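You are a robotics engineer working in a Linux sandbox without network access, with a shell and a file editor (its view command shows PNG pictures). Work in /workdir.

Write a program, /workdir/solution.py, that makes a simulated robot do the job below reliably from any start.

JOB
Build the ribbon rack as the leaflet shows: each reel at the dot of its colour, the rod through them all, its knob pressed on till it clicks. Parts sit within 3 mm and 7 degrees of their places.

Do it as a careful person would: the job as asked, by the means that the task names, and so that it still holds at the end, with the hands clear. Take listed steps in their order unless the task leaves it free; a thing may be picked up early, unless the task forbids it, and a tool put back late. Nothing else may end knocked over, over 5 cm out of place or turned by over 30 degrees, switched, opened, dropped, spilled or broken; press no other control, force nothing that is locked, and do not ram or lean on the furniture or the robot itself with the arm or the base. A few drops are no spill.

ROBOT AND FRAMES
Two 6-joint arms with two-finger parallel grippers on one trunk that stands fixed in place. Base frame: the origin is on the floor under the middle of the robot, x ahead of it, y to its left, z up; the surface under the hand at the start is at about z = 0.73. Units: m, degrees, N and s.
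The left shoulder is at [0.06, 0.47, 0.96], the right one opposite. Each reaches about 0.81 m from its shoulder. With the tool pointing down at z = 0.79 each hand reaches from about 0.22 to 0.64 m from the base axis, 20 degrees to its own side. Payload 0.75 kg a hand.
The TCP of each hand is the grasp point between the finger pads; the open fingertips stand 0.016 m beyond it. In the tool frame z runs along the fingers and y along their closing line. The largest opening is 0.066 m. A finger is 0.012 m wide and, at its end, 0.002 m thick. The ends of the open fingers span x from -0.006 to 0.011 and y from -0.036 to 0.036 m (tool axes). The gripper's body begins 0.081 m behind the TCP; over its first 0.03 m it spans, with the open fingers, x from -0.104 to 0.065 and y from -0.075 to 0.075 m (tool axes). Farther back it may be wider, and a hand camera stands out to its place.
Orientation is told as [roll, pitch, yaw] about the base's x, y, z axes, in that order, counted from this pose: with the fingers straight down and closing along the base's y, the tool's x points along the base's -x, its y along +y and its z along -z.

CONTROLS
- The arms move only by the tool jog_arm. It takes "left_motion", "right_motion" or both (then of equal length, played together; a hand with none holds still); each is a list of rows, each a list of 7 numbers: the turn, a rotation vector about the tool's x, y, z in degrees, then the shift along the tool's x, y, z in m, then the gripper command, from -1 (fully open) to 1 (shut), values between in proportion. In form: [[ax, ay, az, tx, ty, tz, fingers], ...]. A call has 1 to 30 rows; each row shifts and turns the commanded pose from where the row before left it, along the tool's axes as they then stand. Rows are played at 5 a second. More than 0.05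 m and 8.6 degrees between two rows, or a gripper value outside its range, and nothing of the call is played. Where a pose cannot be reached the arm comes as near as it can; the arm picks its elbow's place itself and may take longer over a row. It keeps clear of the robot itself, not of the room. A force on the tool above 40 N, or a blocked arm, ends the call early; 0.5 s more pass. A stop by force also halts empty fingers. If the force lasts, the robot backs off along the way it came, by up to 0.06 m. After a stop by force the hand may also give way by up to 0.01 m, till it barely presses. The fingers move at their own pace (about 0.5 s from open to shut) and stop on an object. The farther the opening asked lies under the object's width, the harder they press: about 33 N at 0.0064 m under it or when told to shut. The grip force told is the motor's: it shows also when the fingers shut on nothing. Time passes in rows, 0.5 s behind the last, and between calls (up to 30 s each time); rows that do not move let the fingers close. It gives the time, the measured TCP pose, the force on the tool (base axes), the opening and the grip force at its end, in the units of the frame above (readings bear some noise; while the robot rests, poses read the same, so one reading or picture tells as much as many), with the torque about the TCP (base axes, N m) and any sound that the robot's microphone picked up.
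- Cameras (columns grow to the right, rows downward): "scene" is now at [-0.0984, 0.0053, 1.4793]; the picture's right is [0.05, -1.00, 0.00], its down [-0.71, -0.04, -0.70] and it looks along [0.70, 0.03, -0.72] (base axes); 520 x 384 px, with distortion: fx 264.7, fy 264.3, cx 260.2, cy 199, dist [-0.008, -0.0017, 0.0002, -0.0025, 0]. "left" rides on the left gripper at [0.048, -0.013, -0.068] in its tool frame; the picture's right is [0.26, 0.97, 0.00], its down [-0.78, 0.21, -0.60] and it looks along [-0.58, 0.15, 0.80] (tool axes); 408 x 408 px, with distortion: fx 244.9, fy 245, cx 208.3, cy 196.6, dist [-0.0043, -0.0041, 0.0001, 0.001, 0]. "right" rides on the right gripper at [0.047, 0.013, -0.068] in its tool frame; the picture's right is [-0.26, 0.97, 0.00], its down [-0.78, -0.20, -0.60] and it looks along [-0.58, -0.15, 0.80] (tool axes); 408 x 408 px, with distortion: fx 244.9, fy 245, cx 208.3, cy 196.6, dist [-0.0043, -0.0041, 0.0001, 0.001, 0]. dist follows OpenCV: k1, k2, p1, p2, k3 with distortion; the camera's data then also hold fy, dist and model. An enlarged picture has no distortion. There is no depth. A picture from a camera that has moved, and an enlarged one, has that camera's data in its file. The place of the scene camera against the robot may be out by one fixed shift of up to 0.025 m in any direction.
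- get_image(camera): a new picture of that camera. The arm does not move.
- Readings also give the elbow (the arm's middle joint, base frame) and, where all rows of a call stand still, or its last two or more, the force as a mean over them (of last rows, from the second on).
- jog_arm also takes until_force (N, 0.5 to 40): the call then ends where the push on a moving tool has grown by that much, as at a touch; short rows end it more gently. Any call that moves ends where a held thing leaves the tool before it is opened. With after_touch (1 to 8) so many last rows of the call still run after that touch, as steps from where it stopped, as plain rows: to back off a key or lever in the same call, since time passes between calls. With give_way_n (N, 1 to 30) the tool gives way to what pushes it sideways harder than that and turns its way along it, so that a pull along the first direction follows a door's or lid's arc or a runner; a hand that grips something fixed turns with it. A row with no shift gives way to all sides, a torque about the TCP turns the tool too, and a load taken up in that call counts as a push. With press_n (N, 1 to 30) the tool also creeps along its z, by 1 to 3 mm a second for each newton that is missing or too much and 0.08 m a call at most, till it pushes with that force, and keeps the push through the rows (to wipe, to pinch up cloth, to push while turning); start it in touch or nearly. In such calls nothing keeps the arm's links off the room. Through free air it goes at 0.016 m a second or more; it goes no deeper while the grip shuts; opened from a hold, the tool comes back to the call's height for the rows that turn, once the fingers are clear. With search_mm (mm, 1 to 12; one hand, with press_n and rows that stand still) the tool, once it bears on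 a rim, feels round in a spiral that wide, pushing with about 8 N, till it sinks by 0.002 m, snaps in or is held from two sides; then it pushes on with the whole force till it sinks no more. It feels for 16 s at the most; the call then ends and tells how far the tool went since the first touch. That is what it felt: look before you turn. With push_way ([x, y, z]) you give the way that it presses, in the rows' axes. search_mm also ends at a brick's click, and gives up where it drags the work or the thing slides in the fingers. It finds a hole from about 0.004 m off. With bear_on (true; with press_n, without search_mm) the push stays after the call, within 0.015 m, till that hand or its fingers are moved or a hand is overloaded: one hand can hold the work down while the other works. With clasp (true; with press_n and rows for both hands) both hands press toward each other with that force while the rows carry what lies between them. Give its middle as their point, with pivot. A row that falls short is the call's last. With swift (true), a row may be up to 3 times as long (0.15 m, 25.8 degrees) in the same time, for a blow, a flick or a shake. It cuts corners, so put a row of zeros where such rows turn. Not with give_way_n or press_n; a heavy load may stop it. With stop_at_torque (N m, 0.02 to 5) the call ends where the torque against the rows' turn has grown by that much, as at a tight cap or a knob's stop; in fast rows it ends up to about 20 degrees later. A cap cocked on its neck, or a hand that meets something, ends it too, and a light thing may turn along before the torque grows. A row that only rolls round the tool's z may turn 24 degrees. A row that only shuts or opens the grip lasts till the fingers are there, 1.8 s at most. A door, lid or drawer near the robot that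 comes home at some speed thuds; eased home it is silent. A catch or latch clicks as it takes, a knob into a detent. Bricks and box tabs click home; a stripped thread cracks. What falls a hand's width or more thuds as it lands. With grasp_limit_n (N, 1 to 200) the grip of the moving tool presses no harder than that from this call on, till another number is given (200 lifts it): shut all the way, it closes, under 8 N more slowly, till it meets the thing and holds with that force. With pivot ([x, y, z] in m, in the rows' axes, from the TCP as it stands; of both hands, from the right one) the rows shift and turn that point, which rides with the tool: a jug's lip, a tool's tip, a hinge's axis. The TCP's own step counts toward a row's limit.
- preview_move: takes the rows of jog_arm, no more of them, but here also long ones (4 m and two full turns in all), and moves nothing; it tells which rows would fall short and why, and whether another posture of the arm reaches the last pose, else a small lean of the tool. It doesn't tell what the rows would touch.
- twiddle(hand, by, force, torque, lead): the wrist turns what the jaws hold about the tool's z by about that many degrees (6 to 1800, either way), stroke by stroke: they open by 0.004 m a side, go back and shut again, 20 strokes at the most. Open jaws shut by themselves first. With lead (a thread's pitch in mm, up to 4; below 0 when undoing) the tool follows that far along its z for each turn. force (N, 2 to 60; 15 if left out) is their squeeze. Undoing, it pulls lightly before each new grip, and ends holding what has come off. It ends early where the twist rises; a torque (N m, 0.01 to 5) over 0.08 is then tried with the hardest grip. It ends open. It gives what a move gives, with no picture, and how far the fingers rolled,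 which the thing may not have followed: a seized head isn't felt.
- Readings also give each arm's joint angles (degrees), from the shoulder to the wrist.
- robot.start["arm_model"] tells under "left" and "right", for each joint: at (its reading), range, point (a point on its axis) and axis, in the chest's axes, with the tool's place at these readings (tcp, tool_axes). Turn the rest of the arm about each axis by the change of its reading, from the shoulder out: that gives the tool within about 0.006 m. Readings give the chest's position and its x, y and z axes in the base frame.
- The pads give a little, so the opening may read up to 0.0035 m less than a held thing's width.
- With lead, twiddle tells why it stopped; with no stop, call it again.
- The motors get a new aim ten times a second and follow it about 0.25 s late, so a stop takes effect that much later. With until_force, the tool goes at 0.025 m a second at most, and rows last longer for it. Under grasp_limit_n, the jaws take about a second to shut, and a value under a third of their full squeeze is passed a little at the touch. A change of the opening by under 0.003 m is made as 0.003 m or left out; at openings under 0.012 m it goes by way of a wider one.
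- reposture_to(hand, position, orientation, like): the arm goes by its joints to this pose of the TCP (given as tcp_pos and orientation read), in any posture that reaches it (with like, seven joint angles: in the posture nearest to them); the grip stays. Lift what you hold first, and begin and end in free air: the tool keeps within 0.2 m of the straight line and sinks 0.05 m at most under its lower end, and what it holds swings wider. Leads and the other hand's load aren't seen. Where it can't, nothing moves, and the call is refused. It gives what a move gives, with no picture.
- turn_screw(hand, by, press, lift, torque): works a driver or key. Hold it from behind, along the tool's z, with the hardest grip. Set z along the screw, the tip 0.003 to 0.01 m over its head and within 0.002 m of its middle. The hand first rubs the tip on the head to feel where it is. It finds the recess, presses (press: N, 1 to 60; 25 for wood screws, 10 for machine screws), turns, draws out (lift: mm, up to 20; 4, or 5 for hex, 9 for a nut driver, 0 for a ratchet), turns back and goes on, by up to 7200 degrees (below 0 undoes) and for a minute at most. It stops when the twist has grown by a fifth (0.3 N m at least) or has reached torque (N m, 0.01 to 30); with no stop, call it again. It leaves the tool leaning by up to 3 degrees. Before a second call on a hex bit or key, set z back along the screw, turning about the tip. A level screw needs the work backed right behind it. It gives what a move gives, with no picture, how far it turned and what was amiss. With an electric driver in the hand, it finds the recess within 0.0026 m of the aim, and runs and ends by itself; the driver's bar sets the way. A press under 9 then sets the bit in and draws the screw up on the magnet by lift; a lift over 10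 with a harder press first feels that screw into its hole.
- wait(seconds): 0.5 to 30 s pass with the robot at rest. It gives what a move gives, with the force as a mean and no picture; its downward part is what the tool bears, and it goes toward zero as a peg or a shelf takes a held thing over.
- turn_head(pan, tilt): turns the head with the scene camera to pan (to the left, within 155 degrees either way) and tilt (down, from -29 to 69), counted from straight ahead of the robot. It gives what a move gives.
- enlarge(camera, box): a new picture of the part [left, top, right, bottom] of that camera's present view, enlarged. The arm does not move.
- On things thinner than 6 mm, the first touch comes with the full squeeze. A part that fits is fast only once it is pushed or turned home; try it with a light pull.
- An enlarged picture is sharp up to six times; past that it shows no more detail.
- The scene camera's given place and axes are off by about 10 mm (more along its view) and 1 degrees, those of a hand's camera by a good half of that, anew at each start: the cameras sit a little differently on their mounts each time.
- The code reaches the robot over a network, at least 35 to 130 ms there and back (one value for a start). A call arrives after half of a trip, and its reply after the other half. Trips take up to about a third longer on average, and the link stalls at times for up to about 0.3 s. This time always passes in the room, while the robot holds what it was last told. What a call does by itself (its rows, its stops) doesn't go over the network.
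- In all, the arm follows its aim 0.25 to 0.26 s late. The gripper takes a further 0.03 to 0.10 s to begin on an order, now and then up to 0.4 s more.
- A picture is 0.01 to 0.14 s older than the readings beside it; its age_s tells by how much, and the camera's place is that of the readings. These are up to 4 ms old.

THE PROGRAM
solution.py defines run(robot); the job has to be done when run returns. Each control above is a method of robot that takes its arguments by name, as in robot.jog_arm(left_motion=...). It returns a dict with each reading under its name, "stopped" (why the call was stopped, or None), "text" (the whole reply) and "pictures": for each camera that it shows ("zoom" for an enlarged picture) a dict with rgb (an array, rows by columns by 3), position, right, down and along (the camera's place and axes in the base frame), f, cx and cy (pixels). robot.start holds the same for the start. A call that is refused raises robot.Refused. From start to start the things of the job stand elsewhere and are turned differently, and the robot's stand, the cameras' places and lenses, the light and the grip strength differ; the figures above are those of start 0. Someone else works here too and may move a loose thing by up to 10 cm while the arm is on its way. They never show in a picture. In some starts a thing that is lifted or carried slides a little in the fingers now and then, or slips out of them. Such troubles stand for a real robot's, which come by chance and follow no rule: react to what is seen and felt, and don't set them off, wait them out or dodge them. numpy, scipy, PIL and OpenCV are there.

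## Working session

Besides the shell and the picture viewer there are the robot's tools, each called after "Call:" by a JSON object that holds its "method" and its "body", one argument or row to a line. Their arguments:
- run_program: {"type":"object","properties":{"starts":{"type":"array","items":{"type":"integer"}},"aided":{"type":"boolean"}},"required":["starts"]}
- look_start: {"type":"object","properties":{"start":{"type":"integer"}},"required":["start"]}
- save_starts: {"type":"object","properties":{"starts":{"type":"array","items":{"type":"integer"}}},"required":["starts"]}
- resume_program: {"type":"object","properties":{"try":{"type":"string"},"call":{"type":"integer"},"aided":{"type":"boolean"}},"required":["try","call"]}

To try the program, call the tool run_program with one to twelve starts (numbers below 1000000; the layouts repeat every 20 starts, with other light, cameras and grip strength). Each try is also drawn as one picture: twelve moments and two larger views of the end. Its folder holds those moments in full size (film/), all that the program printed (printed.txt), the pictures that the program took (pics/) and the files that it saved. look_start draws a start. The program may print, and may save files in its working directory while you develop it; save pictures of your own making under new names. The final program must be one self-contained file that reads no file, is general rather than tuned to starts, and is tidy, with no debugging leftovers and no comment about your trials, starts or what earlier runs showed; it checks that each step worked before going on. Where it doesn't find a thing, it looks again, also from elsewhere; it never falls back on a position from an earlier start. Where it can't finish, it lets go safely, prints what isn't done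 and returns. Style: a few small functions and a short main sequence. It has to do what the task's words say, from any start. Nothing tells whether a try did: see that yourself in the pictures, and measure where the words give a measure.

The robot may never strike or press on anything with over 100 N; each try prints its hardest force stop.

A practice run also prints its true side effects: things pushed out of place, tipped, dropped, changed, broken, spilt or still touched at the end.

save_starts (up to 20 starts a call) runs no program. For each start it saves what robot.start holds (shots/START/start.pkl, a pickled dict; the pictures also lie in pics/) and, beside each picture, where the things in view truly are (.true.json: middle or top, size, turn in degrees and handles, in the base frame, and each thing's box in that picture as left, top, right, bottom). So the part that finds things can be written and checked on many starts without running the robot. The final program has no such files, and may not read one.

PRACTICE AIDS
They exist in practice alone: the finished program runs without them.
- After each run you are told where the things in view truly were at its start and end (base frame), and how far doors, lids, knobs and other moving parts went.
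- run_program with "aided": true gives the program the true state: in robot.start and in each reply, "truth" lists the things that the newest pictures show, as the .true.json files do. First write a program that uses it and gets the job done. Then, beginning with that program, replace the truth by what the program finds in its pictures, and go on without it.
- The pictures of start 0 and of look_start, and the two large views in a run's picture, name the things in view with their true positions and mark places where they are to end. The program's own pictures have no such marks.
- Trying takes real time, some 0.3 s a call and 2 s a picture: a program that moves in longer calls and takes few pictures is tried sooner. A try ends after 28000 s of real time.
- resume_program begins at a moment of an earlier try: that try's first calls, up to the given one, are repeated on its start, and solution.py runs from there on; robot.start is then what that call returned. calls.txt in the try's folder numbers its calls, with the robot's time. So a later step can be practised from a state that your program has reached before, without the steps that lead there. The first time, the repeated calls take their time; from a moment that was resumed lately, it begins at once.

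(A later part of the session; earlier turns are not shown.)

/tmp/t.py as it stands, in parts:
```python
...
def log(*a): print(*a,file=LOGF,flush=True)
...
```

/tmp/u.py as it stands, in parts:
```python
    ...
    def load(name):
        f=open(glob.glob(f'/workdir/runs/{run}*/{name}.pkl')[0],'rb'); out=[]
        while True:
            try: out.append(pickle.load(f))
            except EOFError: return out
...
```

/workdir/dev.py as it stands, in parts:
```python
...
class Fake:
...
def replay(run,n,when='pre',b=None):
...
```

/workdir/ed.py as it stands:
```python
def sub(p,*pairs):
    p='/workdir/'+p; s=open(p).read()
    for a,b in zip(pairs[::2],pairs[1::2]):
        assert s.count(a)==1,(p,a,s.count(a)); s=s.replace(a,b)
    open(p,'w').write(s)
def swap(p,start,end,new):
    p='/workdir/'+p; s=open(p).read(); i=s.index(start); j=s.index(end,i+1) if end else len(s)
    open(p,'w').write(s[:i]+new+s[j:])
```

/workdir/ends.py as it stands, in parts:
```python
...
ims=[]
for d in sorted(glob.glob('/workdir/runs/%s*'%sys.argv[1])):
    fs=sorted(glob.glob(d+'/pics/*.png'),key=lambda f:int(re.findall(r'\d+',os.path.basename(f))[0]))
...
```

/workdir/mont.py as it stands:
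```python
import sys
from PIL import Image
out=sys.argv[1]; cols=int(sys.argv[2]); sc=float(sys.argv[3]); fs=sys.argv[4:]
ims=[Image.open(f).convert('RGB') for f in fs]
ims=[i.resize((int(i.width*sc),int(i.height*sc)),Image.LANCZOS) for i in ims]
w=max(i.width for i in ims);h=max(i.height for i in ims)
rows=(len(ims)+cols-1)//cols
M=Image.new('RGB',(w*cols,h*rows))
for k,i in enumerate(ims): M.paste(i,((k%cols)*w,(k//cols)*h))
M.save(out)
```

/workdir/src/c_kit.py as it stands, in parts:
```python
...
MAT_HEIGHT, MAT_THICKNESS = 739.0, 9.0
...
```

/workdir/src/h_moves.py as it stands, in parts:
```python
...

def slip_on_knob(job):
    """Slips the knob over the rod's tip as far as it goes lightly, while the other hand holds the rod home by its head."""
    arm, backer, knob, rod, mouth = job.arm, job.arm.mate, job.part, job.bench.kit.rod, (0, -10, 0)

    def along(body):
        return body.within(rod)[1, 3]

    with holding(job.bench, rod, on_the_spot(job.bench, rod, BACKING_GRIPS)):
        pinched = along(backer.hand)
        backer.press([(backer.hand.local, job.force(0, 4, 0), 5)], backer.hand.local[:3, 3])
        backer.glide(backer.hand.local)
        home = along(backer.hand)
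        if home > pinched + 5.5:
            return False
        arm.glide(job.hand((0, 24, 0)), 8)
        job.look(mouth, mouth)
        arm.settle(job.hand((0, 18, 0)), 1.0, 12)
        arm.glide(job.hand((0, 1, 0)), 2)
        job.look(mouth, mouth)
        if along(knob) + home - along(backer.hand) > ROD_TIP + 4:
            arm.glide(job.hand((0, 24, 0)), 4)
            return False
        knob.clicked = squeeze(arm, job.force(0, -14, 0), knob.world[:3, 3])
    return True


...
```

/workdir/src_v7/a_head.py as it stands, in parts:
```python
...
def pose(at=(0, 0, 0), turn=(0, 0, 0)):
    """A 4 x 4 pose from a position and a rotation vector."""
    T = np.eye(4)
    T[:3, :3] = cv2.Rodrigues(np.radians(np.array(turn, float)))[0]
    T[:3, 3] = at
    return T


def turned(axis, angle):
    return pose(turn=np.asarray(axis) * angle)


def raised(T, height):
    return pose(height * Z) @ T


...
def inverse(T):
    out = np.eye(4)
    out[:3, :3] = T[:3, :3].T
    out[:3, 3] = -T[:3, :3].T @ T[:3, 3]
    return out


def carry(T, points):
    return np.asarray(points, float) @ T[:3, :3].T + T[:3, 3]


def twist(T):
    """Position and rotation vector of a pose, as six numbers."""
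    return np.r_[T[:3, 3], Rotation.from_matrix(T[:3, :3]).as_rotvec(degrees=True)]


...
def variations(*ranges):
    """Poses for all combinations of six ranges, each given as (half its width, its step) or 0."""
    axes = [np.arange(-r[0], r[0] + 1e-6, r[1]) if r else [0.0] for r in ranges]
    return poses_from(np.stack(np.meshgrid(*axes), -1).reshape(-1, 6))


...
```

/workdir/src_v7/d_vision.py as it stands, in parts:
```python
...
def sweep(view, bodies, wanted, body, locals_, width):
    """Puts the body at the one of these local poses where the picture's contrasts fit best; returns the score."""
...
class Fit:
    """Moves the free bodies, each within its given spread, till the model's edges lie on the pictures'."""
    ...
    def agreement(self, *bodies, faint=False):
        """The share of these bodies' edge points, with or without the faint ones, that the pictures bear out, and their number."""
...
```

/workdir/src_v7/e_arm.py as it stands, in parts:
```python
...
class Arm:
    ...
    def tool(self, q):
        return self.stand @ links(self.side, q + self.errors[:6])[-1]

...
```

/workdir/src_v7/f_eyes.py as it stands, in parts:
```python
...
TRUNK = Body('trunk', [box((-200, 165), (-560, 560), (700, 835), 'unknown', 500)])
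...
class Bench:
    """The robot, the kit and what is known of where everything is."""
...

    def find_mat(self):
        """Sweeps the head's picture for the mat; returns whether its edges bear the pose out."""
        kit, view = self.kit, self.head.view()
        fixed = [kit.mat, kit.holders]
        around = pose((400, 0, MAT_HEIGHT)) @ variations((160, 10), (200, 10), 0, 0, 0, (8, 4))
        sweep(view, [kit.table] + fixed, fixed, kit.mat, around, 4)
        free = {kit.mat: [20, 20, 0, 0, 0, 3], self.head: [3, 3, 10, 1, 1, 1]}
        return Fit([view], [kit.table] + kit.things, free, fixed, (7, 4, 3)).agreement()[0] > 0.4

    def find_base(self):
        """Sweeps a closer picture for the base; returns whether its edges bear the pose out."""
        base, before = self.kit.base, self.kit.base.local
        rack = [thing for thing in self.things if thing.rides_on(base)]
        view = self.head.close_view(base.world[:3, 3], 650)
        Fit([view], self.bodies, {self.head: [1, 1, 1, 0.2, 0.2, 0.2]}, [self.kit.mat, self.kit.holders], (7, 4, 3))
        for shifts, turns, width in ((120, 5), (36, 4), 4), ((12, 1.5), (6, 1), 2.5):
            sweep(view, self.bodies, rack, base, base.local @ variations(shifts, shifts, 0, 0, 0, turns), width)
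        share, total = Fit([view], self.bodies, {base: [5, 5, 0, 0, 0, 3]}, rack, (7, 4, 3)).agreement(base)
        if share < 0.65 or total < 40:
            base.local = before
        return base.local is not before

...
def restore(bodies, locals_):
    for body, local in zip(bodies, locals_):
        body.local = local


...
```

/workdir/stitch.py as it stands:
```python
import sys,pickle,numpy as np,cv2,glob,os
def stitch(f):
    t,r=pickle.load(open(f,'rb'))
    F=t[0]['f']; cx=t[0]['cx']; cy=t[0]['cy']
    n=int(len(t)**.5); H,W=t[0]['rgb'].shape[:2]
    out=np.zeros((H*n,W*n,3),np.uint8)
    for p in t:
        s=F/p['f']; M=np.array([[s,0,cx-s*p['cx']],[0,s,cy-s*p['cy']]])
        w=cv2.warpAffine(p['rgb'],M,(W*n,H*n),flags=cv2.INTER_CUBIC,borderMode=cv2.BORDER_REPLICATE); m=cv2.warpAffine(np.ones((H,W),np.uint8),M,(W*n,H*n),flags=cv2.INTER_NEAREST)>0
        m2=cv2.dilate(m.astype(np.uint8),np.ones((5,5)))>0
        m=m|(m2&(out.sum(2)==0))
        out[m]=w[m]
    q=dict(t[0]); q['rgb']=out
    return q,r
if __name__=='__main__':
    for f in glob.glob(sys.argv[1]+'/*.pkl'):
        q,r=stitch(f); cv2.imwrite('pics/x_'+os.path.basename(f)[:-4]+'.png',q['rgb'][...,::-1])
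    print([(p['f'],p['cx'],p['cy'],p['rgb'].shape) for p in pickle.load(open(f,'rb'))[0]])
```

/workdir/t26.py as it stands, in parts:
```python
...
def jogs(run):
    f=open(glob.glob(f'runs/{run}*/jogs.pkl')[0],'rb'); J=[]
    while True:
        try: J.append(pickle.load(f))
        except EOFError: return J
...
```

```bash
cd /workdir && python3 mont.py pics/f204.png 2 1.5 runs/050_start204/pics/005_scene.png runs/050_start204/pics/009_scene.png; sed -n 1,200p dev.py | head -90; grep -h "^find_mat" runs/0[345]*/log.txt | awk '{print $4}' | sort | uniq -c; grep -c "find_mat" runs/0[345]*/log.txt | grep -v ":1$" | grep -v ":0$"
```

```text
import sys,pickle,glob,os
for f in sorted(glob.glob('/workdir/src/[a-z]_*.py')): exec(compile(open(f).read(),f,'exec'))
from stitch import stitch
DBG=[]
def campose(p):
    T=np.eye(4); R=np.c_[p['right'],p['down'],p['along']]; u,_,v=np.linalg.svd(R); T[:3,:3]=u@v; T[:3,3]=np.array(p['position'])*1000; return T
def overlay(m,sc=1,found=True):
    im=cv2.resize(m.view.rgb.astype(np.uint8),None,fx=sc,fy=sc,interpolation=cv2.INTER_CUBIC)
    px=m.view.project(m.in_camera())
    ok=(m.weight>0.1)&(np.abs(m.misses())<1.2) if hasattr(m,'found') else np.ones(len(px),bool)
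    for p,g in zip(px,ok):
        cv2.circle(im,tuple(np.round(((p+0.5)*sc-0.5)*16).astype(int)),14,(0,255,0) if g else (255,0,255),-1,cv2.LINE_AA,4)
    return im
def save(name,ims,cols=2):
    h=max(i.shape[0] for i in ims); w=max(i.shape[1] for i in ims); rows=(len(ims)+cols-1)//cols
    M=np.zeros((h*rows,w*cols,3),np.uint8)
    for k,i in enumerate(ims): M[(k//cols)*h:(k//cols)*h+i.shape[0],(k%cols)*w:(k%cols)*w+i.shape[1]]=i
    cv2.imwrite(name,M[...,::-1])
np.set_printoptions(precision=2,suppress=True,linewidth=170)
def plot(series,w=520,h=170,title=''):
    """series: list of (x,y,colour,line)"""
    im=np.full((h,w,3),255,np.uint8)
    xs=np.concatenate([np.asarray(s[0],float) for s in series]); ys=np.concatenate([np.asarray(s[1],float) for s in series])
    x0,x1,y0,y1=np.nanmin(xs),np.nanmax(xs),np.nanmin(ys),np.nanmax(ys)
    P=lambda x,y:(int(45+(x-x0)/(x1-x0+1e-9)*(w-55)),int(h-18-(y-y0)/(y1-y0+1e-9)*(h-28)))
    if y0<0<y1: cv2.line(im,P(x0,0),P(x1,0),(200,200,200))
    if x0<0<x1: cv2.line(im,P(0,y0),P(0,y1),(200,200,200))
    for x,y,c,l in series:
        p=[P(a,b) for a,b in zip(x,y) if np.isfinite(b)]
        if l: cv2.polylines(im,[np.array(p)],False,c,1,cv2.LINE_AA)
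        else:
            for q in p: cv2.circle(im,q,2,c,-1)
    for t,q in (('%.2f'%y1,(0,12)),('%.2f'%y0,(0,h-18)),('%.1f'%x0,(45,h-3)),('%.1f'%x1,(w-45,h-3)),(title,(w//2,12))): cv2.putText(im,t,q,0,0.38,(0,0,0))
    cv2.rectangle(im,(0,0),(w-1,h-1),(180,180,180)); return im
import json,re
def loadpic(f):
    j=json.load(open(f[:-4]+'.json')); j['rgb']=cv2.imread(f)[...,::-1].copy(); return j
class Fake:
    def __init__(s,n=0): s.start=pickle.load(open('/workdir/shots/%d/start.pkl'%n,'rb'))
    def enlarge(s,camera,box):
        p=s.start['pictures'][camera]; v=View(p,None); k=408/(box[2]-box[0])
        rgb=cv2.resize(v.rgb[box[1]:box[3],box[0]:box[2]],(408,408),interpolation=cv2.INTER_CUBIC).clip(0,255)
        return dict(pictures=dict(zoom=dict(rgb=rgb,f=v.f*k,cx=(p['cx']-box[0]+0.5)*k-0.5,cy=(p['cy']-box[1]+0.5)*k-0.5)))
    def wait(s,**k): return s.start
    def get_image(s,camera): return s.start
def every(b): return [b.kit.table]+b.kit.things+[x for a in b.arms for x in a.bodies+a.limbs]+[b.head]+[x for a in b.arms for x in (a.camera,a.grasp)]
OLD='unknown mat wood slot white brown steel black hole dot red pink yellow green blue purple'.split()
@cache
def states(run):
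    f=open(glob.glob(f'/workdir/runs/{run}*/states.pkl')[0],'rb'); out={}
    while True:
        try: s=pickle.load(f); out[s['n']]=s
        except EOFError: return out
def replay(run,n,when='pre',b=None):
    s=states(run)[n]; b=b or Bench(Fake()); E=every(b); old=len(E)!=len(s['pre'])
    if old: E.remove(b.kit.holders)
    else:
        b.lost=[E[k] for k in s['lost']]
        for a,e in zip(b.arms,s['errors']): a.errors=e.copy()
    for x,T,p,ps in zip(E,s[when],s['parent'],s['paints']):
        x.local=T.copy(); x.parent=E[p] if p>=0 else None
        if len(ps)==len(x.solids) and x.name!='knob':
            for so,q in zip(x.solids,ps): so.paint=PAINT_NAMES.index(OLD[q]) if old else q
    for a,h in zip(b.arms,s['held']): a.held=E[h] if h>=0 else None
    fs=sorted(glob.glob(glob.glob(f'/workdir/runs/{run}*')[0]+'/pics/*.png'),key=lambda f:int(re.findall(r'\d+',os.path.basename(f))[0]))
    first=[k for k,f in enumerate(fs[:8]) if 'left' in f and 'right' in fs[k+1] and 'scene' in fs[k+2]][0]
    cams={c.name:c for c in (b.head,b.left.camera,b.right.camera)}
    b.views=[View(loadpic(fs[first+s['pic']+k]),cams[c]) for k,c in enumerate(s['cams'])]
    return b,(b.left if s['arm']=='left' else b.right),{E[k]:v for k,v in s['free'].items()},s
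      2 False
     57 True
runs/050_start204/log.txt:2
```

View /workdir/pics/f204.png

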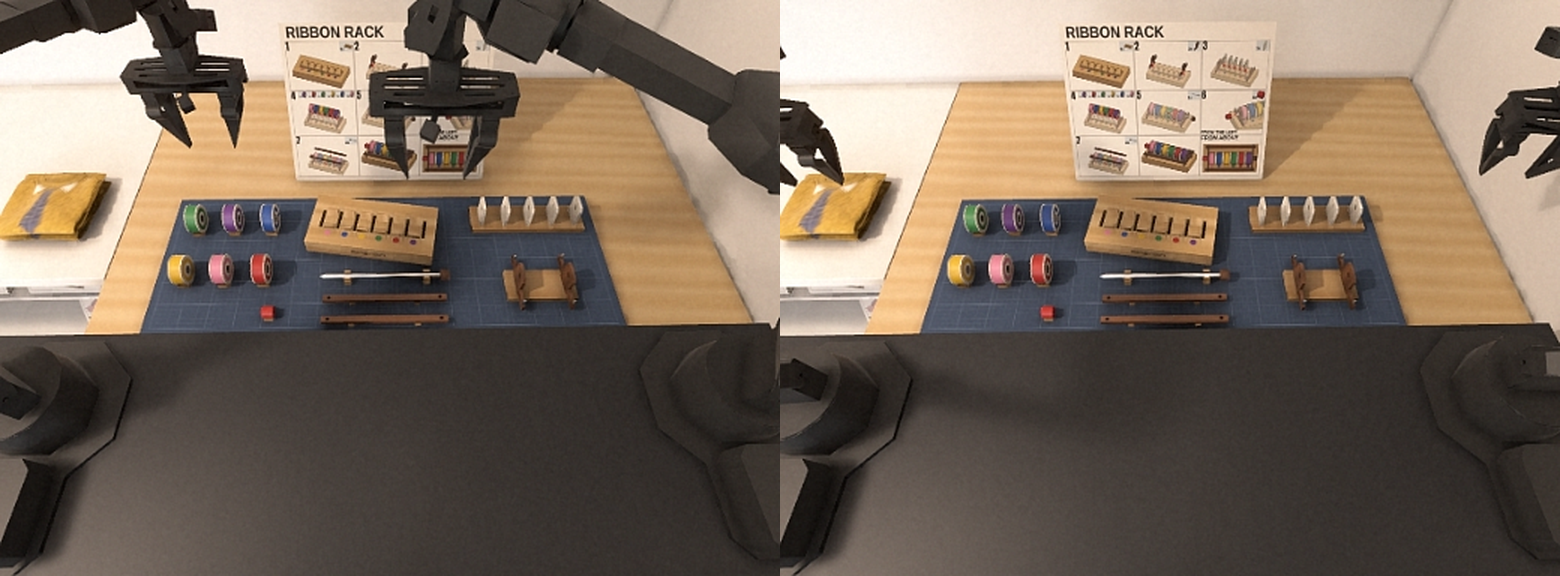

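Call:
{"method": "save_starts", "body": {
  "starts": [204,304,324,344,364,384,404,424,444,464,300,301,302,303,305,306,307,308,309,310]
}}

```text
shots/204: start.pkl, pics/000_scene.true.json, pics/000_right.true.json, pics/000_left.true.json
shots/304: start.pkl, pics/000_scene.true.json, pics/000_right.true.json, pics/000_left.true.json
shots/324: start.pkl, pics/000_scene.true.json, pics/000_right.true.json, pics/000_left.true.json
shots/344: start.pkl, pics/000_scene.true.json, pics/000_right.true.json, pics/000_left.true.json
shots/364: start.pkl, pics/000_scene.true.json, pics/000_right.true.json, pics/000_left.true.json
shots/384: start.pkl, pics/000_scene.true.json, pics/000_right.true.json, pics/000_left.true.json
shots/404: start.pkl, pics/000_scene.true.json, pics/000_right.true.json, pics/000_left.true.json
shots/424: start.pkl, pics/000_scene.true.json, pics/000_right.true.json, pics/000_left.true.json
shots/444: start.pkl, pics/000_scene.true.json, pics/000_right.true.json, pics/000_left.true.json
shots/464: start.pkl, pics/000_scene.true.json, pics/000_right.true.json, pics/000_left.true.json
shots/300: start.pkl, pics/000_scene.true.json, pics/000_right.true.json, pics/000_left.true.json
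shots/301: start.pkl, pics/000_scene.true.json, pics/000_right.true.json, pics/000_left.true.json
shots/302: start.pkl, pics/000_scene.true.json, pics/000_right.true.json, pics/000_left.true.json
shots/303: start.pkl, pics/000_scene.true.json, pics/000_right.true.json, pics/000_left.true.json
shots/305: start.pkl, pics/000_scene.true.json, pics/000_right.true.json, pics/000_left.true.json
shots/306: start.pkl, pics/000_scene.true.json, pics/000_right.true.json, pics/000_left.true.json
shots/307: start.pkl, pics/000_scene.true.json, pics/000_right.true.json, pics/000_left.true.json
shots/308: start.pkl, pics/000_scene.true.json, pics/000_right.true.json, pics/000_left.true.json
shots/309: start.pkl, pics/000_scene.true.json, pics/000_right.true.json, pics/000_left.true.json
shots/310: start.pkl, pics/000_scene.true.json, pics/000_right.true.json, pics/000_left.true.json
```

```bash
cd /workdir && ls shots | tr '\n' ' '; python3 - <<'E'
from dev import *
m=pickle.load(open('mats.pkl','rb'))
for n in range(20): print(n,twist(m[n][0])[[0,1,5]].round(0),twist(m[n][1])[[0,1,5]].round(0))
E
```

```text
0 1 10 11 12 13 14 15 16 17 18 19 2 204 3 300 301 302 303 304 305 306 307 308 309 310 324 344 364 384 4 404 424 444 464 5 6 7 8 9 0 [475.  -1.   0.] [108.  33.  -3.]
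1 [412. -11.   0.] [ 88.  31. -15.]
2 [410.  -9.   1.] [57.  1.  0.]
3 [ 466. -116.   -0.] [ 86. -28.  -2.]
4 [401.  -9.  -0.] [62. 22. -9.]
5 [432. -21.   2.] [106.  60.  -6.]
6 [430. -55.  -0.] [62. 42.  4.]
7 [414. -49.   0.] [57.  1. -0.]
8 [465.  -4.   0.] [57.  1.  0.]
9 [470.  63.   1.] [75. 42. 15.]
10 [413. -14.   0.] [57.  1. -0.]
11 [ 464. -112.   -2.] [57.  1. -0.]
12 [414.  22.  -0.] [ 91.   6. -12.]
13 [475. -40.   1.] [57.  0. -0.]
14 [429. -49.   0.] [79. 74. -3.]
15 [470. -54.   0.] [85. 48.  3.]
16 [408. -50.   1.] [56.  0.  0.]
17 [442.  55.   1.] [57.  0. -0.]
18 [417.  -2.  -0.] [57.  0. -0.]
19 [476.  57.   0.] [75. 35. 11.]
```

Call:
{"method": "save_starts", "body": {
  "starts": [311,312,313,314,315,316,317,318,319,320,321,322,323,325,326,327,328,329,330,331]
}}

```text
shots/311: start.pkl, pics/000_scene.true.json, pics/000_right.true.json, pics/000_left.true.json
shots/312: start.pkl, pics/000_scene.true.json, pics/000_right.true.json, pics/000_left.true.json
shots/313: start.pkl, pics/000_scene.true.json, pics/000_right.true.json, pics/000_left.true.json
shots/314: start.pkl, pics/000_scene.true.json, pics/000_right.true.json, pics/000_left.true.json
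shots/315: start.pkl, pics/000_scene.true.json, pics/000_right.true.json, pics/000_left.true.json
shots/316: start.pkl, pics/000_scene.true.json, pics/000_right.true.json, pics/000_left.true.json
shots/317: start.pkl, pics/000_scene.true.json, pics/000_right.true.json, pics/000_left.true.json
shots/318: start.pkl, pics/000_scene.true.json, pics/000_right.true.json, pics/000_left.true.json
shots/319: start.pkl, pics/000_scene.true.json, pics/000_right.true.json, pics/000_left.true.json
shots/320: start.pkl, pics/000_scene.true.json, pics/000_right.true.json, pics/000_left.true.json
shots/321: start.pkl, pics/000_scene.true.json, pics/000_right.true.json, pics/000_left.true.json
shots/322: start.pkl, pics/000_scene.true.json, pics/000_right.true.json, pics/000_left.true.json
shots/323: start.pkl, pics/000_scene.true.json, pics/000_right.true.json, pics/000_left.true.json
shots/325: start.pkl, pics/000_scene.true.json, pics/000_right.true.json, pics/000_left.true.json
shots/326: start.pkl, pics/000_scene.true.json, pics/000_right.true.json, pics/000_left.true.json
shots/327: start.pkl, pics/000_scene.true.json, pics/000_right.true.json, pics/000_left.true.json
shots/328: start.pkl, pics/000_scene.true.json, pics/000_right.true.json, pics/000_left.true.json
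shots/329: start.pkl, pics/000_scene.true.json, pics/000_right.true.json, pics/000_left.true.json
shots/330: start.pkl, pics/000_scene.true.json, pics/000_right.true.json, pics/000_left.true.json
shots/331: start.pkl, pics/000_scene.true.json, pics/000_right.true.json, pics/000_left.true.json
```

Call:
{"method": "save_starts", "body": {
  "starts": [332,333,334,335,336,337,338,339,340,341,342,343,345,346,347,348,349,350,351,356]
}}

```text
shots/332: start.pkl, pics/000_scene.true.json, pics/000_right.true.json, pics/000_left.true.json
shots/333: start.pkl, pics/000_scene.true.json, pics/000_right.true.json, pics/000_left.true.json
shots/334: start.pkl, pics/000_scene.true.json, pics/000_right.true.json, pics/000_left.true.json
shots/335: start.pkl, pics/000_scene.true.json, pics/000_right.true.json, pics/000_left.true.json
shots/336: start.pkl, pics/000_scene.true.json, pics/000_right.true.json, pics/000_left.true.json
shots/337: start.pkl, pics/000_scene.true.json, pics/000_right.true.json, pics/000_left.true.json
shots/338: start.pkl, pics/000_scene.true.json, pics/000_right.true.json, pics/000_left.true.json
shots/339: start.pkl, pics/000_scene.true.json, pics/000_right.true.json, pics/000_left.true.json
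shots/340: start.pkl, pics/000_scene.true.json, pics/000_right.true.json, pics/000_left.true.json
shots/341: start.pkl, pics/000_scene.true.json, pics/000_right.true.json, pics/000_left.true.json
shots/342: start.pkl, pics/000_scene.true.json, pics/000_right.true.json, pics/000_left.true.json
shots/343: start.pkl, pics/000_scene.true.json, pics/000_right.true.json, pics/000_left.true.json
shots/345: start.pkl, pics/000_scene.true.json, pics/000_right.true.json, pics/000_left.true.json
shots/346: start.pkl, pics/000_scene.true.json, pics/000_right.true.json, pics/000_left.true.json
shots/347: start.pkl, pics/000_scene.true.json, pics/000_right.true.json, pics/000_left.true.json
shots/348: start.pkl, pics/000_scene.true.json, pics/000_right.true.json, pics/000_left.true.json
shots/349: start.pkl, pics/000_scene.true.json, pics/000_right.true.json, pics/000_left.true.json
shots/350: start.pkl, pics/000_scene.true.json, pics/000_right.true.json, pics/000_left.true.json
shots/351: start.pkl, pics/000_scene.true.json, pics/000_right.true.json, pics/000_left.true.json
shots/356: start.pkl, pics/000_scene.true.json, pics/000_right.true.json, pics/000_left.true.json
```

```bash
cd /workdir && cat > t62.py <<'E'
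"""mat finder benchmark on all saved starts"""
from dev import *
from multiprocessing import Pool
import time
def truth(n):
    t=json.load(open(f'shots/{n}/pics/000_scene.true.json')); t=t if isinstance(t,list) else t.get('things',t)
    return t
def true_mat(n):
    t=truth(n); rod=[x for x in t if 'rod' in x['name']][0]; base=[x for x in t if 'base' in x['name']][0]
    T=pose(np.array(rod['middle'])*1000,(0,0,rod['turn']-180))@pose((50.4,.5,-16))
    B=inverse(T)@pose(np.array(base['middle'])*1000-(0,0,20),(0,0,(base['turn']+180)%180-90))
    return T,B
def one(n):
    b=Bench(Fake(n)); t=time.time(); T,B=true_mat(n); keep=[]
    ag=Fit.agreement
    def spy(s,*a,**k): r=ag(s,*a,**k); keep.append(r); return r
    Fit.agreement=spy
    ok=b.find_mat(); a=keep[-1]; ok2=b.find_base(); Fit.agreement=ag
    e=twist(b.kit.mat.local)[[0,1,5]]-twist(T)[[0,1,5]]; eb=twist(b.kit.base.local)[[0,1,5]]-twist(B)[[0,1,5]]
    return n,ok,a,twist(T)[[0,1,5]],e,ok2,keep[-1],eb,time.time()-t
if __name__=='__main__':
    ns=[int(a) for a in sys.argv[1:]] or sorted(map(int,os.listdir('shots')))
    with Pool(2) as p: R=p.map(one,ns,1)
    for r in R:
        if len(ns)<10 or not r[1] or r[2][0]<.6 or np.abs(r[4]).max()>40 or not r[5] or np.abs(r[7]).max()>5: print(r[0],r[1],'%.2f %d'%r[2],r[3].round(),r[4].round(1),r[5],'%.2f %d'%r[6],r[7].round(1))
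    print('mat range',np.min([r[3] for r in R],0),np.max([r[3] for r in R],0),'err sd',np.std([r[4] for r in R if r[1]],0),'max',np.abs([r[4] for r in R if r[1]]).max(0),'agree',np.percentile([r[2][0] for r in R],[0,5,25,50]),'t',np.mean([r[8] for r in R]))
E
python3 -c "
import json;print(str(json.load(open('/workdir/shots/204/pics/000_scene.true.json')))[:400])"; OMP_NUM_THREADS=1 timeout 560 python3 t62.py
```

```text
{'time_s': 0.0, 'things': [{'name': 'ribbon rack base', 'centre': [0.443, 0.025, 0.759], 'size': [0.25, 0.124, 0.04], 'yaw': -99.0, 'tilt': 0, 'foot_top_z': [0.739, 0.778], 'box': [203, 130, 293, 177]}, {'name': 'rack end', 'centre': [0.31, -0.247, 0.766], 'size': [0.006, 0.116, 0.054], 'yaw': -90.0, 'tilt': 0, 'foot_top_z': [0.739, 0.793], 'box': [341, 169, 351, 207]}, {'name': 'rack end', 'centrmultiprocessing.pool.RemoteTraceback: 
"""
Traceback (most recent call last):
  File "/workdir/t62.py", line 14, in one
    b=Bench(Fake(n)); t=time.time(); T,B=true_mat(n); keep=[]
                                         ~~~~~~~~^^^
  File "/workdir/t62.py", line 10, in true_mat
    T=pose(np.array(rod['middle'])*1000,(0,0,rod['turn']-180))@pose((50.4,.5,-16))
                    ~~~^^^^^^^^^^
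KeyError: 'middle'
"""

The above exception was the direct cause of the following exception:

Traceback (most recent call last):
  File "/workdir/t62.py", line 23, in <module>
    with Pool(2) as p: R=p.map(one,ns,1)
                         ~~~~~^^^^^^^^^^
KeyError: 'middle'
```

```bash
cd /workdir && sed -i "s/\['middle'\]/['centre']/g; s/\['turn'\]/['yaw']/g" t62.py; OMP_NUM_THREADS=1 timeout 570 python3 t62.py
```

```text
204 False 0.26 500 [380.   2.   0.] [ 74.3 -12.5  -4.7] False 0.25 254 [  7.4 -22.5   9. ]
304 True 0.52 429 [380.   2.   0.] [30.8 11.1 -0.6] True 0.99 235 [-0.5  1.  -0.1]
305 False 0.40 491 [421. -17.   2.] [4.9 2.5 0.2] False 0.40 191 [-34.8 -61.1   6. ]
316 True 0.58 411 [422. -40.   1.] [ 3.1 -4.  -1.1] True 0.96 238 [ 0.8  1.1 -0.2]
323 True 0.47 442 [ 461. -120.    0.] [ -7.3 -86.1   1.2] False 0.60 196 [-15.6  28.5   2. ]
324 False 0.26 507 [380.   2.   0.] [40.9 -2.2 -3.7] False 0.44 253 [  7.4 -22.5   9. ]
340 True 0.58 396 [473.  -4.   0.] [-0.7  8.  -0.2] True 0.96 161 [ 0.5 -0.   0.8]
344 True 0.57 537 [380.   2.   0.] [14.9 16.  -0.3] True 0.99 235 [-0.6  0.9  0. ]
364 True 0.53 472 [380.   2.   0.] [10.9 -7.8 -0.7] True 0.98 269 [ 0.2  1.3 -0.1]
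384 True 0.57 505 [380.   2.   0.] [ 1.  12.6  0.3] True 0.99 238 [-0.   0.7 -0. ]
404 True 0.51 507 [380.   2.   0.] [ 7.4 -8.9  0.2] True 1.00 253 [-0.1  0.1  0. ]
424 True 0.57 447 [380.   2.   0.] [ 8.3 17.9  0.4] True 0.98 246 [-0.2  1.4 -0.3]
444 True 0.52 447 [380.   2.   0.] [19.1 -1.6 -0. ] True 0.99 234 [-0.3  1.4 -0.3]
464 True 0.55 399 [380.   2.   0.] [15.5 -6.6 -0.3] True 0.97 246 [-0.6  1.4  0.1]
mat range [ 380.4 -119.5   -1. ] [475.4   56.26   2.  ] err sd [ 9.95 12.43  0.62] max [30.84 86.1   1.98] agree [0.26 0.51 0.63 0.67] t 1.1507781505584718
```

```bash
cd /workdir && python3 - <<'E'
from ed import *
swap('src/f_eyes.py','    def find_mat(self):','    def find_base','''    def find_mat(self):
        """Sweeps the head's picture for the laid-out mat, from several heights; returns whether its edges bear the pose out."""
        kit, view, tries = self.kit, self.head.view(), []
        bodies, laid_out = [TRUNK, kit.table] + kit.things, [kit.mat, kit.holders] + kit.parts
        free, middle = {kit.mat: [20, 20, 0, 0, 0, 3], self.head: [3, 3, 10, 1, 1, 1]}, pose((430, 0, MAT_HEIGHT))
        for height in range(-40, 41, 20):
            restore(free, (middle, raised(self.head.given, height)))
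            for shifts, turns, width in ((200, 8), (8, 4), 4), ((16, 2), (3, 1), 2):
                sweep(view, bodies, laid_out, kit.mat, kit.mat.local @ variations(shifts, shifts, 0, 0, 0, turns), width)
            fit = Fit([view], bodies, free, laid_out, (7, 4, 3))
            tries.append((fit.agreement()[0], [body.local for body in free]))
        share, best = max(tries, key=lambda t: t[0])
        restore(free, best)
        self.dbg = [t[0] for t in tries]
        return share > 0.4

''')
sub('t62.py',"a=keep[-1];","a=max(keep);","time.time()-t\n","time.time()-t,np.array(b.dbg)\n","r[7].round(1))","r[7].round(1),r[9])")
E
OMP_NUM_THREADS=1 timeout 570 python3 t62.py
```

```text
mat range [ 380.4 -119.5   -1. ] [475.4   56.26   2.  ] err sd [13.22  7.65  0.64] max [30.46 19.91  2.32] agree [0.61 0.67 0.7  0.72] t 4.317056229710579
```

```bash
cd /workdir && cat > t63.py <<'E'
from t62 import *
def one2(n):
    rng=np.random.default_rng(n); b=Bench(Fake(n)); T,B=true_mat(n)
    b.head.given=b.head.local=pose(rng.normal(size=3)*12)@b.head.given@pose(turn=rng.normal(size=3)*1.0)
    ok=b.find_mat(); d=np.array(b.dbg); e=twist(b.kit.mat.local)[[0,1,5]]-twist(T)[[0,1,5]]
    ok2=b.find_base(); eb=twist(b.kit.base.local)[[0,1,5]]-twist(B)[[0,1,5]]
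    return n,ok,d,e,ok2,eb
if __name__=='__main__':
    with Pool(2) as p: R=p.map(one2,sorted(map(int,os.listdir('shots'))),1)
    for r in R:
        if r[2].max()<.62 or not r[4] or np.abs(r[5]).max()>4: print(*r)
    print(np.histogram(np.concatenate([r[2] for r in R]),np.arange(0,1,.05))[0], np.abs([r[3] for r in R]).max(0))
E
OMP_NUM_THREADS=1 timeout 570 python3 t63.py
```

```text
204 True [0.52 0.26 0.22 0.25 0.28] [24.23  9.19 -0.11] True [-0.83  3.52  0.32]
[  0   0   0   0   7  10   8  19  29  14  24  20  29  77 100  62   1   0   0] [46.78 44.35  2.73]
```

```bash
cd /workdir && python3 - <<'E'
from ed import *
sub('src/f_eyes.py',"range(-40, 41, 20)","range(-60, 61, 20)","        self.dbg = [t[0] for t in tries]\n","","return share > 0.4\n","return share > 0.45\n")
E
cat > t64.py <<'E'
"""slip-on attempts: backer push travel, knob tip at contact, result"""
from t26 import *
for d in sorted(glob.glob('runs/%s*'%sys.argv[1])):
    run=os.path.basename(d); L=open(d+'/log.txt').read().split('\n')
    looks=[(int(l.split()[0][1:]),int(l.split()[1][1:]),l) for l in L if re.match(r'  s\d+ c\d+ ',l)]
    J=jogs(run); out=[]
    for k,j in enumerate(J):
        w=j['who']
        if 'slip_on_knob' not in w[:4]: continue
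        (nm,a),=list(j['arms'].items())[:1]
        if len(j['arms'])>1: continue
        push='press' in w[:3]; go=len(a['rows'])>=9 and w[2]=='glide' and a['held']
        if not(push or go): continue
        n=[x for x in looks if x[1]<j['c']][-1][0]
        b,_,_,s=replay(run,n,'post'); ar=b.left if nm=='left' else b.right; sg=1 if b.kit.rod.local[1,1]>0 else -1
        F=turned(Z,0 if sg>0 else 180)@inverse(b.kit.base.world)
        if push:
            p0=carry(F@ar.tool(a['q0']),(2.8,0,16)); p1=carry(F@ar.tool(J[k+1]['arms'][nm]['q']),(2.8,0,16))
            out.append('\n   push %s -> %s'%(p0.round(1),(p1-p0).round(1)))
        else:
            after=[x for x in looks if x[1]>j['c']][0]; b,_,_,s=replay(run,after[0],'post'); ar=b.left if nm=='left' else b.right
            K=b.kit.knob.world; M0=F@ar.tool(a['q0'])@inverse(ar.tool(a['q']))@K
            out.append(' start %s end %s'%((carry(M0,(0,-11,0))-(0,105,59)).round(1),(carry(F@K,(0,-11,0))-(0,105,59)).round(1)))
    print(run,''.join(out).replace('. ',' '))
E
OMP_NUM_THREADS=1 python3 t64.py 050; OMP_NUM_THREADS=1 python3 t64.py 046
```

```text
050_start200 
   push [  -0.1 -112.3   55.8] -> [-1.1  2.6  0.5] start [ 0.4 18.7 -0.5] end [ 0.3  4.2 -0.3]
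050_start201 
   push [  -1.5 -111.4   57.3] -> [0.9 2.9 0.4] start [ 0.3 18.9 -0.5] end [-0.9  4.5 -0.3]
050_start202 
   push [   0.3 -112    55.8] -> [-0.1  2.2  0.1] start [-0.6 17.7  0.1] end [ 1.7 11.2 -0.6]
   push [   1.6 -112.2   55.2] -> [-0.6  2.6  0.1] start [-0.1 17.3  0.4] end [1.9 4.7 0.2]
050_start203 
   push [  -2.4 -112    57.6] -> [ 2.4  2.4 -0 ] start [-0.3 17.8 -0.1] end [-2.4  3.9  2 ]
050_start204 
050_start205 
   push [   0.8 -114.5   56.4] -> [-1.2  5.6  0.6]
   push [  -0.3 -113.9   55.9] -> [-0.5  3.6  1 ] start [ 0.1 18.5 -0.2] end [ 2.2 10.8 -0.4]
   push [   0.5 -114.4   56.9] -> [-1.6  4   0.3] start [-0.3 18.1  0.5] end [ 1.5  4.8 -0.2]
050_start206 
   push [   1  -113.7   56.9] -> [-0.9  3.5  0.2] start [ 0.2 18.4 -0.2] end [ 1.8 10.3 -0.1]
   push [   1.5 -113.9   56.3] -> [-0.7  3.3  0.2] start [ 0.3 17.4 -0.1] end [ 1.6  4.1 -0 ]
050_start207 
   push [   0.8 -112.8   57.2] -> [-0.7  2.2 -0.3] start [ 0.2 19  -0.7] end [ 1.3  3.9 -0.2]
050_start208 
   push [   1.3 -113.3   58 ] -> [-0.2  3.7  0.1] start [-1.3 18.7 -0.1] end [ 3  14.6 -1.1]
   push [   0.5 -112.5   58.3] -> [0.3 0.9 0.1] start [-0.1 18.2 -0.2] end [ 2.6 12.2 -0.4]
   push [   1.5 -112.4   57.3] -> [0  0.7 0 ] start [-1  18.1 -0.9] end [ 2.1 10.6  0.2]
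   push [   1.9 -110.5   57.7] -> [0  1.2 0.2] start [ 0.4 18.4  0.5] end [ 1.7 10.9  0.1]
   push [   4.1 -111.1   57.4] -> [-0.9  1.4  0.2] start [ 0.2 18.6  0.1] end [ 1   4.8 -0 ]
050_start209 
   push [  -1.4 -113.1   54.5] -> [-0.5  2.2  0.7] start [-0.2 17.7 -1 ] end [ 2.3 10.1 -0.5]
   push [  -0.8 -113.2   55.4] -> [-1.1  1.8  0.1] start [ 0.5 18.4  0.1] end [ 1.2  4.2 -0.2]
050_start210 
   push [   1.1 -112.2   56.4] -> [-0.5  2.1  0.7] start [-0.4 17.8 -0.1] end [ 2  11  -0.9]
   push [   1.3 -112    57.4] -> [-0.6  2.7 -0.3] start [-0.9 18.3 -0.5] end [ 0.8  4.7 -0.2]
050_start211 
   push [  -0.7 -112.7   55.8] -> [-0.2  3.4  0.3] start [-0.2 18.9  0.6] end [ 2.6  9.2 -0.4]
   push [   0.9 -113.1   56 ] -> [-0.9  3.5  0.1] start [-0.4 17.7 -0.4] end [ 1.6  3.4 -0.3]
046_start121  start [-0.1 18   1 ] end [-1.3  4   0.8]
046_start44  start [-0.6 17.7 -0.1] end [-0.2  2.6 -0.2]
046_start45  start [-1  18.8 -0.6] end [ 0   3.3 -0.1]
046_start46  start [-0.6 18   0.2] end [1.4 1.6 0.5]
046_start47  start [-0.2 19.4  0.5] end [-0.1  4.4 -0.2]
046_start50  start [ 0.1 18.4  0.5] end [ 0.1  2.5 -0.1]
046_start54  start [-1.2 19  -0.5] end [ 1.3  2.8 -0.1]
046_start56  start [-0.7 18.7  0.2] end [1 4 0.]
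046_start57  start [-0.5 17.9  0.9] end [ 0.5  3.6 -0.2]
046_start58  start [-0  18.4  1.5] end [ 2.9 13.1 -3.7] start [ 0.3 18.6  0.9] end [-0.9  1.9 -0.6]
046_start62  start [-0.4 18.8  0 ] end [ 0.7  3.9 -0.2]
046_start79  start [ 0.5 17.4 -0.3] end [-2   4.3  1.2]
```

```bash
cd /workdir && python3 - <<'E'
from ed import *
sub('t64.py',"""            out.append(' start %s end %s'%(""","""            mq0=J[k-1]['arms'][nm]['mate']; Y0,Y1=F@ar.mate.tool(mq0),F@ar.mate.tool(a['mate'])
            out.append(' backer yaw %.1f at %s yields %s F%s'%(np.degrees(np.arctan2(Y0[1,1],Y0[0,1])+np.pi/2)%180-90,carry(Y0,(2.8,0,16))[[0,2]].round(1),(carry(Y1,(2.8,0,16))-carry(Y0,(2.8,0,16))).round(1),a['force']))
            out.append(' start %s end %s'%(""", "out.append('\\n   push %s -> %s'%(p0.round(1),(p1-p0).round(1)))","out.append('\\n   push %.1f'%(p1-p0)[1])")
E
OMP_NUM_THREADS=1 python3 t64.py 050; OMP_NUM_THREADS=1 python3 t64.py 046
```

```text
050_start200 
   push 2.6 backer yaw -0.3 at [-1.3 56.2] yields [ 0.1 -0.3 -0 ] F[-2.5, 1.9, 0.1] start [ 0.4 18.7 -0.5] end [ 0.3  4.2 -0.3]
050_start201 
   push 2.9 backer yaw 0.1 at [-0.5 57.5] yields [-0.3 -0.2 -0 ] F[-3.6, -2.8, 1.2] start [ 0.3 18.9 -0.5] end [-0.9  4.5 -0.3]
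050_start202 
   push 2.2 backer yaw 0.2 at [ 0.1 56.1] yields [ 1  -1.8 -0.3] F[-11.4, 12.1, 8.3] start [-0.6 17.7  0.1] end [ 1.7 11.2 -0.6]
   push 2.6 backer yaw -0.2 at [ 0.7 55 ] yields [ 0.1 -0.1 -0.1] F[-3.1, 2.6, 0.4] start [-0.1 17.3  0.4] end [1.9 4.7 0.2]
050_start203 
   push 2.4 backer yaw 0.4 at [-0.5 57.3] yields [-1  -0.7 -0.1] F[-3.9, -3.3, 1.3] start [-0.3 17.8 -0.1] end [-2.4  3.9  2 ]
050_start204 
050_start205 
   push 5.6
   push 3.6 backer yaw 0.1 at [-0.2 57 ] yields [ 1.5 -2  -0.4] F[-9.7, 9.4, 6.8] start [ 0.1 18.5 -0.2] end [ 2.2 10.8 -0.4]
   push 4.0 backer yaw 0.1 at [ 0.5 57.1] yields [ 0.3 -0.7 -0.1] F[-3.7, 2.4, 1.4] start [-0.3 18.1  0.5] end [ 1.5  4.8 -0.2]
050_start206 
   push 3.5 backer yaw 0.3 at [ 0.4 57.1] yields [ 1.1 -2.8 -0.1] F[-8.8, 12.1, 8.2] start [ 0.2 18.4 -0.2] end [ 1.8 10.3 -0.1]
   push 3.3 backer yaw 0.4 at [ 0.8 56.4] yields [ 0.3 -0.6 -0.1] F[-4.7, 5.4, 4.8] start [ 0.3 17.4 -0.1] end [ 1.6  4.1 -0 ]
050_start207 
   push 2.2 backer yaw -0.1 at [-0  56.8] yields [ 0.6 -0.9  0.3] F[-4.4, 5.1, 2.6] start [ 0.2 19  -0.7] end [ 1.3  3.9 -0.2]
050_start208 
   push 3.7 backer yaw 0.1 at [ 1.2 58.1] yields [ 0.9 -1.5  0.2] F[-10.8, 10.8, 6.5] start [-1.3 18.7 -0.1] end [ 3  14.6 -1.1]
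   push 0.9 backer yaw -0.3 at [ 1  58.2] yields [ 0.8 -2.5 -0.3] F[-11.0, 9.5, 7.8] start [-0.1 18.2 -0.2] end [ 2.6 12.2 -0.4]
   push 0.7 backer yaw -0.4 at [ 1.6 57.4] yields [ 0.6 -2.3 -0.2] F[-10.7, 9.9, 6.2] start [-1  18.1 -0.9] end [ 2.1 10.6  0.2]
   push 1.2 backer yaw -0.1 at [ 1.8 57.7] yields [ 0.6 -1.9  0.1] F[-10.6, 9.6, 6.8] start [ 0.4 18.4  0.5] end [ 1.7 10.9  0.1]
   push 1.4 backer yaw -0.3 at [ 3.6 57.6] yields [ 0.1 -0.1 -0.1] F[-2.2, 2.7, 1.8] start [ 0.2 18.6  0.1] end [ 1   4.8 -0 ]
050_start209 
   push 2.2 backer yaw -0.2 at [-2.2 56.6] yields [ 1.5 -2.4 -0.3] F[-6.3, 7.3, 5.4] start [-0.2 17.7 -1 ] end [ 2.3 10.1 -0.5]
   push 1.8 backer yaw -0.8 at [-1.5 55.4] yields [-0.1 -0.2  0 ] F[-3.8, 3.3, 1.1] start [ 0.5 18.4  0.1] end [ 1.2  4.2 -0.2]
050_start210 
   push 2.1 backer yaw -0.1 at [ 0.7 57.3] yields [ 0.9 -2.7 -0.2] F[-9.9, 10.9, 6.5] start [-0.4 17.8 -0.1] end [ 2  11  -0.9]
   push 2.7 backer yaw 0.4 at [ 0.9 57.3] yields [ 0.3 -0.2 -0 ] F[-4.4, 4.4, 2.3] start [-0.9 18.3 -0.5] end [ 0.8  4.7 -0.2]
050_start211 
   push 3.4 backer yaw 0.3 at [-0.3 56.1] yields [ 1.8 -3.6 -0.2] F[-8.4, 11.5, 5.8] start [-0.2 18.9  0.6] end [ 2.6  9.2 -0.4]
   push 3.5 backer yaw 0.6 at [ 0.5 56.1] yields [ 1  -1.3  0.1] F[-4.7, 6.3, 2.3] start [-0.4 17.7 -0.4] end [ 1.6  3.4 -0.3]
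046_start121  backer yaw 0.2 at [-2  55.6] yields [ 0  -0.1 -0.2] F[-1.9, -3.3, 0.8] start [-0.1 18   1 ] end [-1.3  4   0.8]
046_start44  backer yaw 0.4 at [-2.7 58.4] yields [ 0.3 -0.2  0.1] F[-1.6, 1.9, 1.0] start [-0.6 17.7 -0.1] end [-0.2  2.6 -0.2]
046_start45  backer yaw 0.3 at [ 0.5 56.5] yields [-0   0.1  0.2] F[-2.5, 2.7, 1.4] start [-1  18.8 -0.6] end [ 0   3.3 -0.1]
046_start46  backer yaw -0.1 at [-0 56.] yields [-0   0.3 -0.3] F[-1.7, 1.4, 1.0] start [-0.6 18   0.2] end [1.4 1.6 0.5]
046_start47  backer yaw 0.2 at [ 1.2 54.6] yields [-0.2  0.1  0.2] F[-3.4, 3.9, 2.4] start [-0.2 19.4  0.5] end [-0.1  4.4 -0.2]
046_start50  backer yaw 0.2 at [ 1.2 56.8] yields [-0.1  0   0.1] F[-2.6, 2.8, 0.8] start [ 0.1 18.4  0.5] end [ 0.1  2.5 -0.1]
046_start54  backer yaw 0.0 at [ 0.8 60 ] yields [ 0 -0  0.] F[-3.6, 1.4, 2.2] start [-1.2 19  -0.5] end [ 1.3  2.8 -0.1]
046_start56  backer yaw -0.3 at [ 1.1 56 ] yields [ 0   0.4 -0.1] F[-3.2, 3.4, 0.9] start [-0.7 18.7  0.2] end [1 4 0.]
046_start57  backer yaw 0.1 at [ 0.9 55.4] yields [-0.1 -0.1 -0.4] F[-2.8, 2.8, 1.5] start [-0.5 17.9  0.9] end [ 0.5  3.6 -0.2]
046_start58  backer yaw 0.2 at [ 0.3 57.8] yields [ 1  -2.4 -0.1] F[-4.2, 6.5, 2.0] start [-0  18.4  1.5] end [ 2.9 13.1 -3.7] backer yaw 0.3 at [ 0.7 57 ] yields [ 0.3 -0.2  0.3] F[-2.3, 1.3, 0.9] start [ 0.3 18.6  0.9] end [-0.9  1.9 -0.6]
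046_start62  backer yaw 0.4 at [ 0.8 57.4] yields [-0   0.1  0 ] F[-4.1, 3.5, 1.3] start [-0.4 18.8  0 ] end [ 0.7  3.9 -0.2]
046_start79  backer yaw 0.1 at [-0.8 57 ] yields [-0.1 -0.1 -0.1] F[-3.8, -4.2, 0.9] start [ 0.5 17.4 -0.3] end [-2   4.3  1.2]
```

```bash
cd /workdir && sed -n '/^plan.*knob/,$p' runs/050_start208/log.txt | cut -c1-150 | head -14
```

```text
plan c763 1377s knob cost 4.2 left tilt 40 across 22 at [-0.0  7.2 11.8] -> base [  0.0 116.0  59.0   0.0   0.0   0.0]
  s175 c766 grasp r 0.75 | hand 2.3/0.5 | base 0.4/0.1 (1.00 202)
  s176 c767 grasp l 0.89 | hand 1.3/0.3 | knob 0.5/0.3 (1.00 20) | base 0.7/0.1 (1.00 69)
  s177 c769 grasp l 0.87 | hand 0.4/0.1 | knob 0.4/0.2 (1.00 25) | base 0.2/0.0 (0.97 36)
grasp c773 1392s knob open 21.1 grip err [ 0.4 -1.0  0.7  0.2  0.1  0.2]
  s178 c774 take l 0.76 | hand 0.4/0.2 | knob 0.8/0.1 (0.74 31) | base 0.0/0.0 (0.00 0)
  s179 c780 attempt l 0.85 | hand 0.4/0.2 | grasp 0.8/0.6 (0.73 85) | base 0.4/0.0 (0.97 304) miss [-2.8 38.4 15.4  0.3  0.5 -0.4]
  s180 c782 grasp r 0.65 | hand 1.5/0.5 | rod 0.2/0.1 (0.00 0) | base 0.6/0.1 (0.93 82)
  s181 c784 grasp r 0.72 | hand 0.6/0.1 | rod 0.1/0.1 (0.00 0) | base 0.5/0.1 (0.96 91)
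grasp c787 1419s rod open 20.8 grip err [-0.6 -0.2 -0.0  0.3 -0.0 -0.1]
  s182 c793 slip_on_knob l 0.85 | hand 0.2/0.0 | grasp 0.2/0.7 (0.87 54) | base 0.5/0.1 (0.97 353) miss [ 0.3 23.7 -0.8 -0.3 -0.1 -0.0]
  s183 c800 slip_on_knob l 0.85 | hand 0.8/0.1 | grasp 0.2/0.1 (0.82 57) | base 0.1/0.0 (0.98 353) miss [ 2.8 14.7 -1.0  0.4  0.5  0.3]
  s184 c808 attempt l 0.88 | hand 0.3/0.1 | grasp 0.1/0.2 (0.66 59) | base 0.1/0.0 (0.96 305) miss [ 0.2 40.5 18.0 -0.0 -0.6 -0.1]
  s185 c810 grasp r 0.62 | hand 1.0/0.2 | rod 0.5/0.3 (0.00 0) | base 0.4/0.0 (0.92 79)
```

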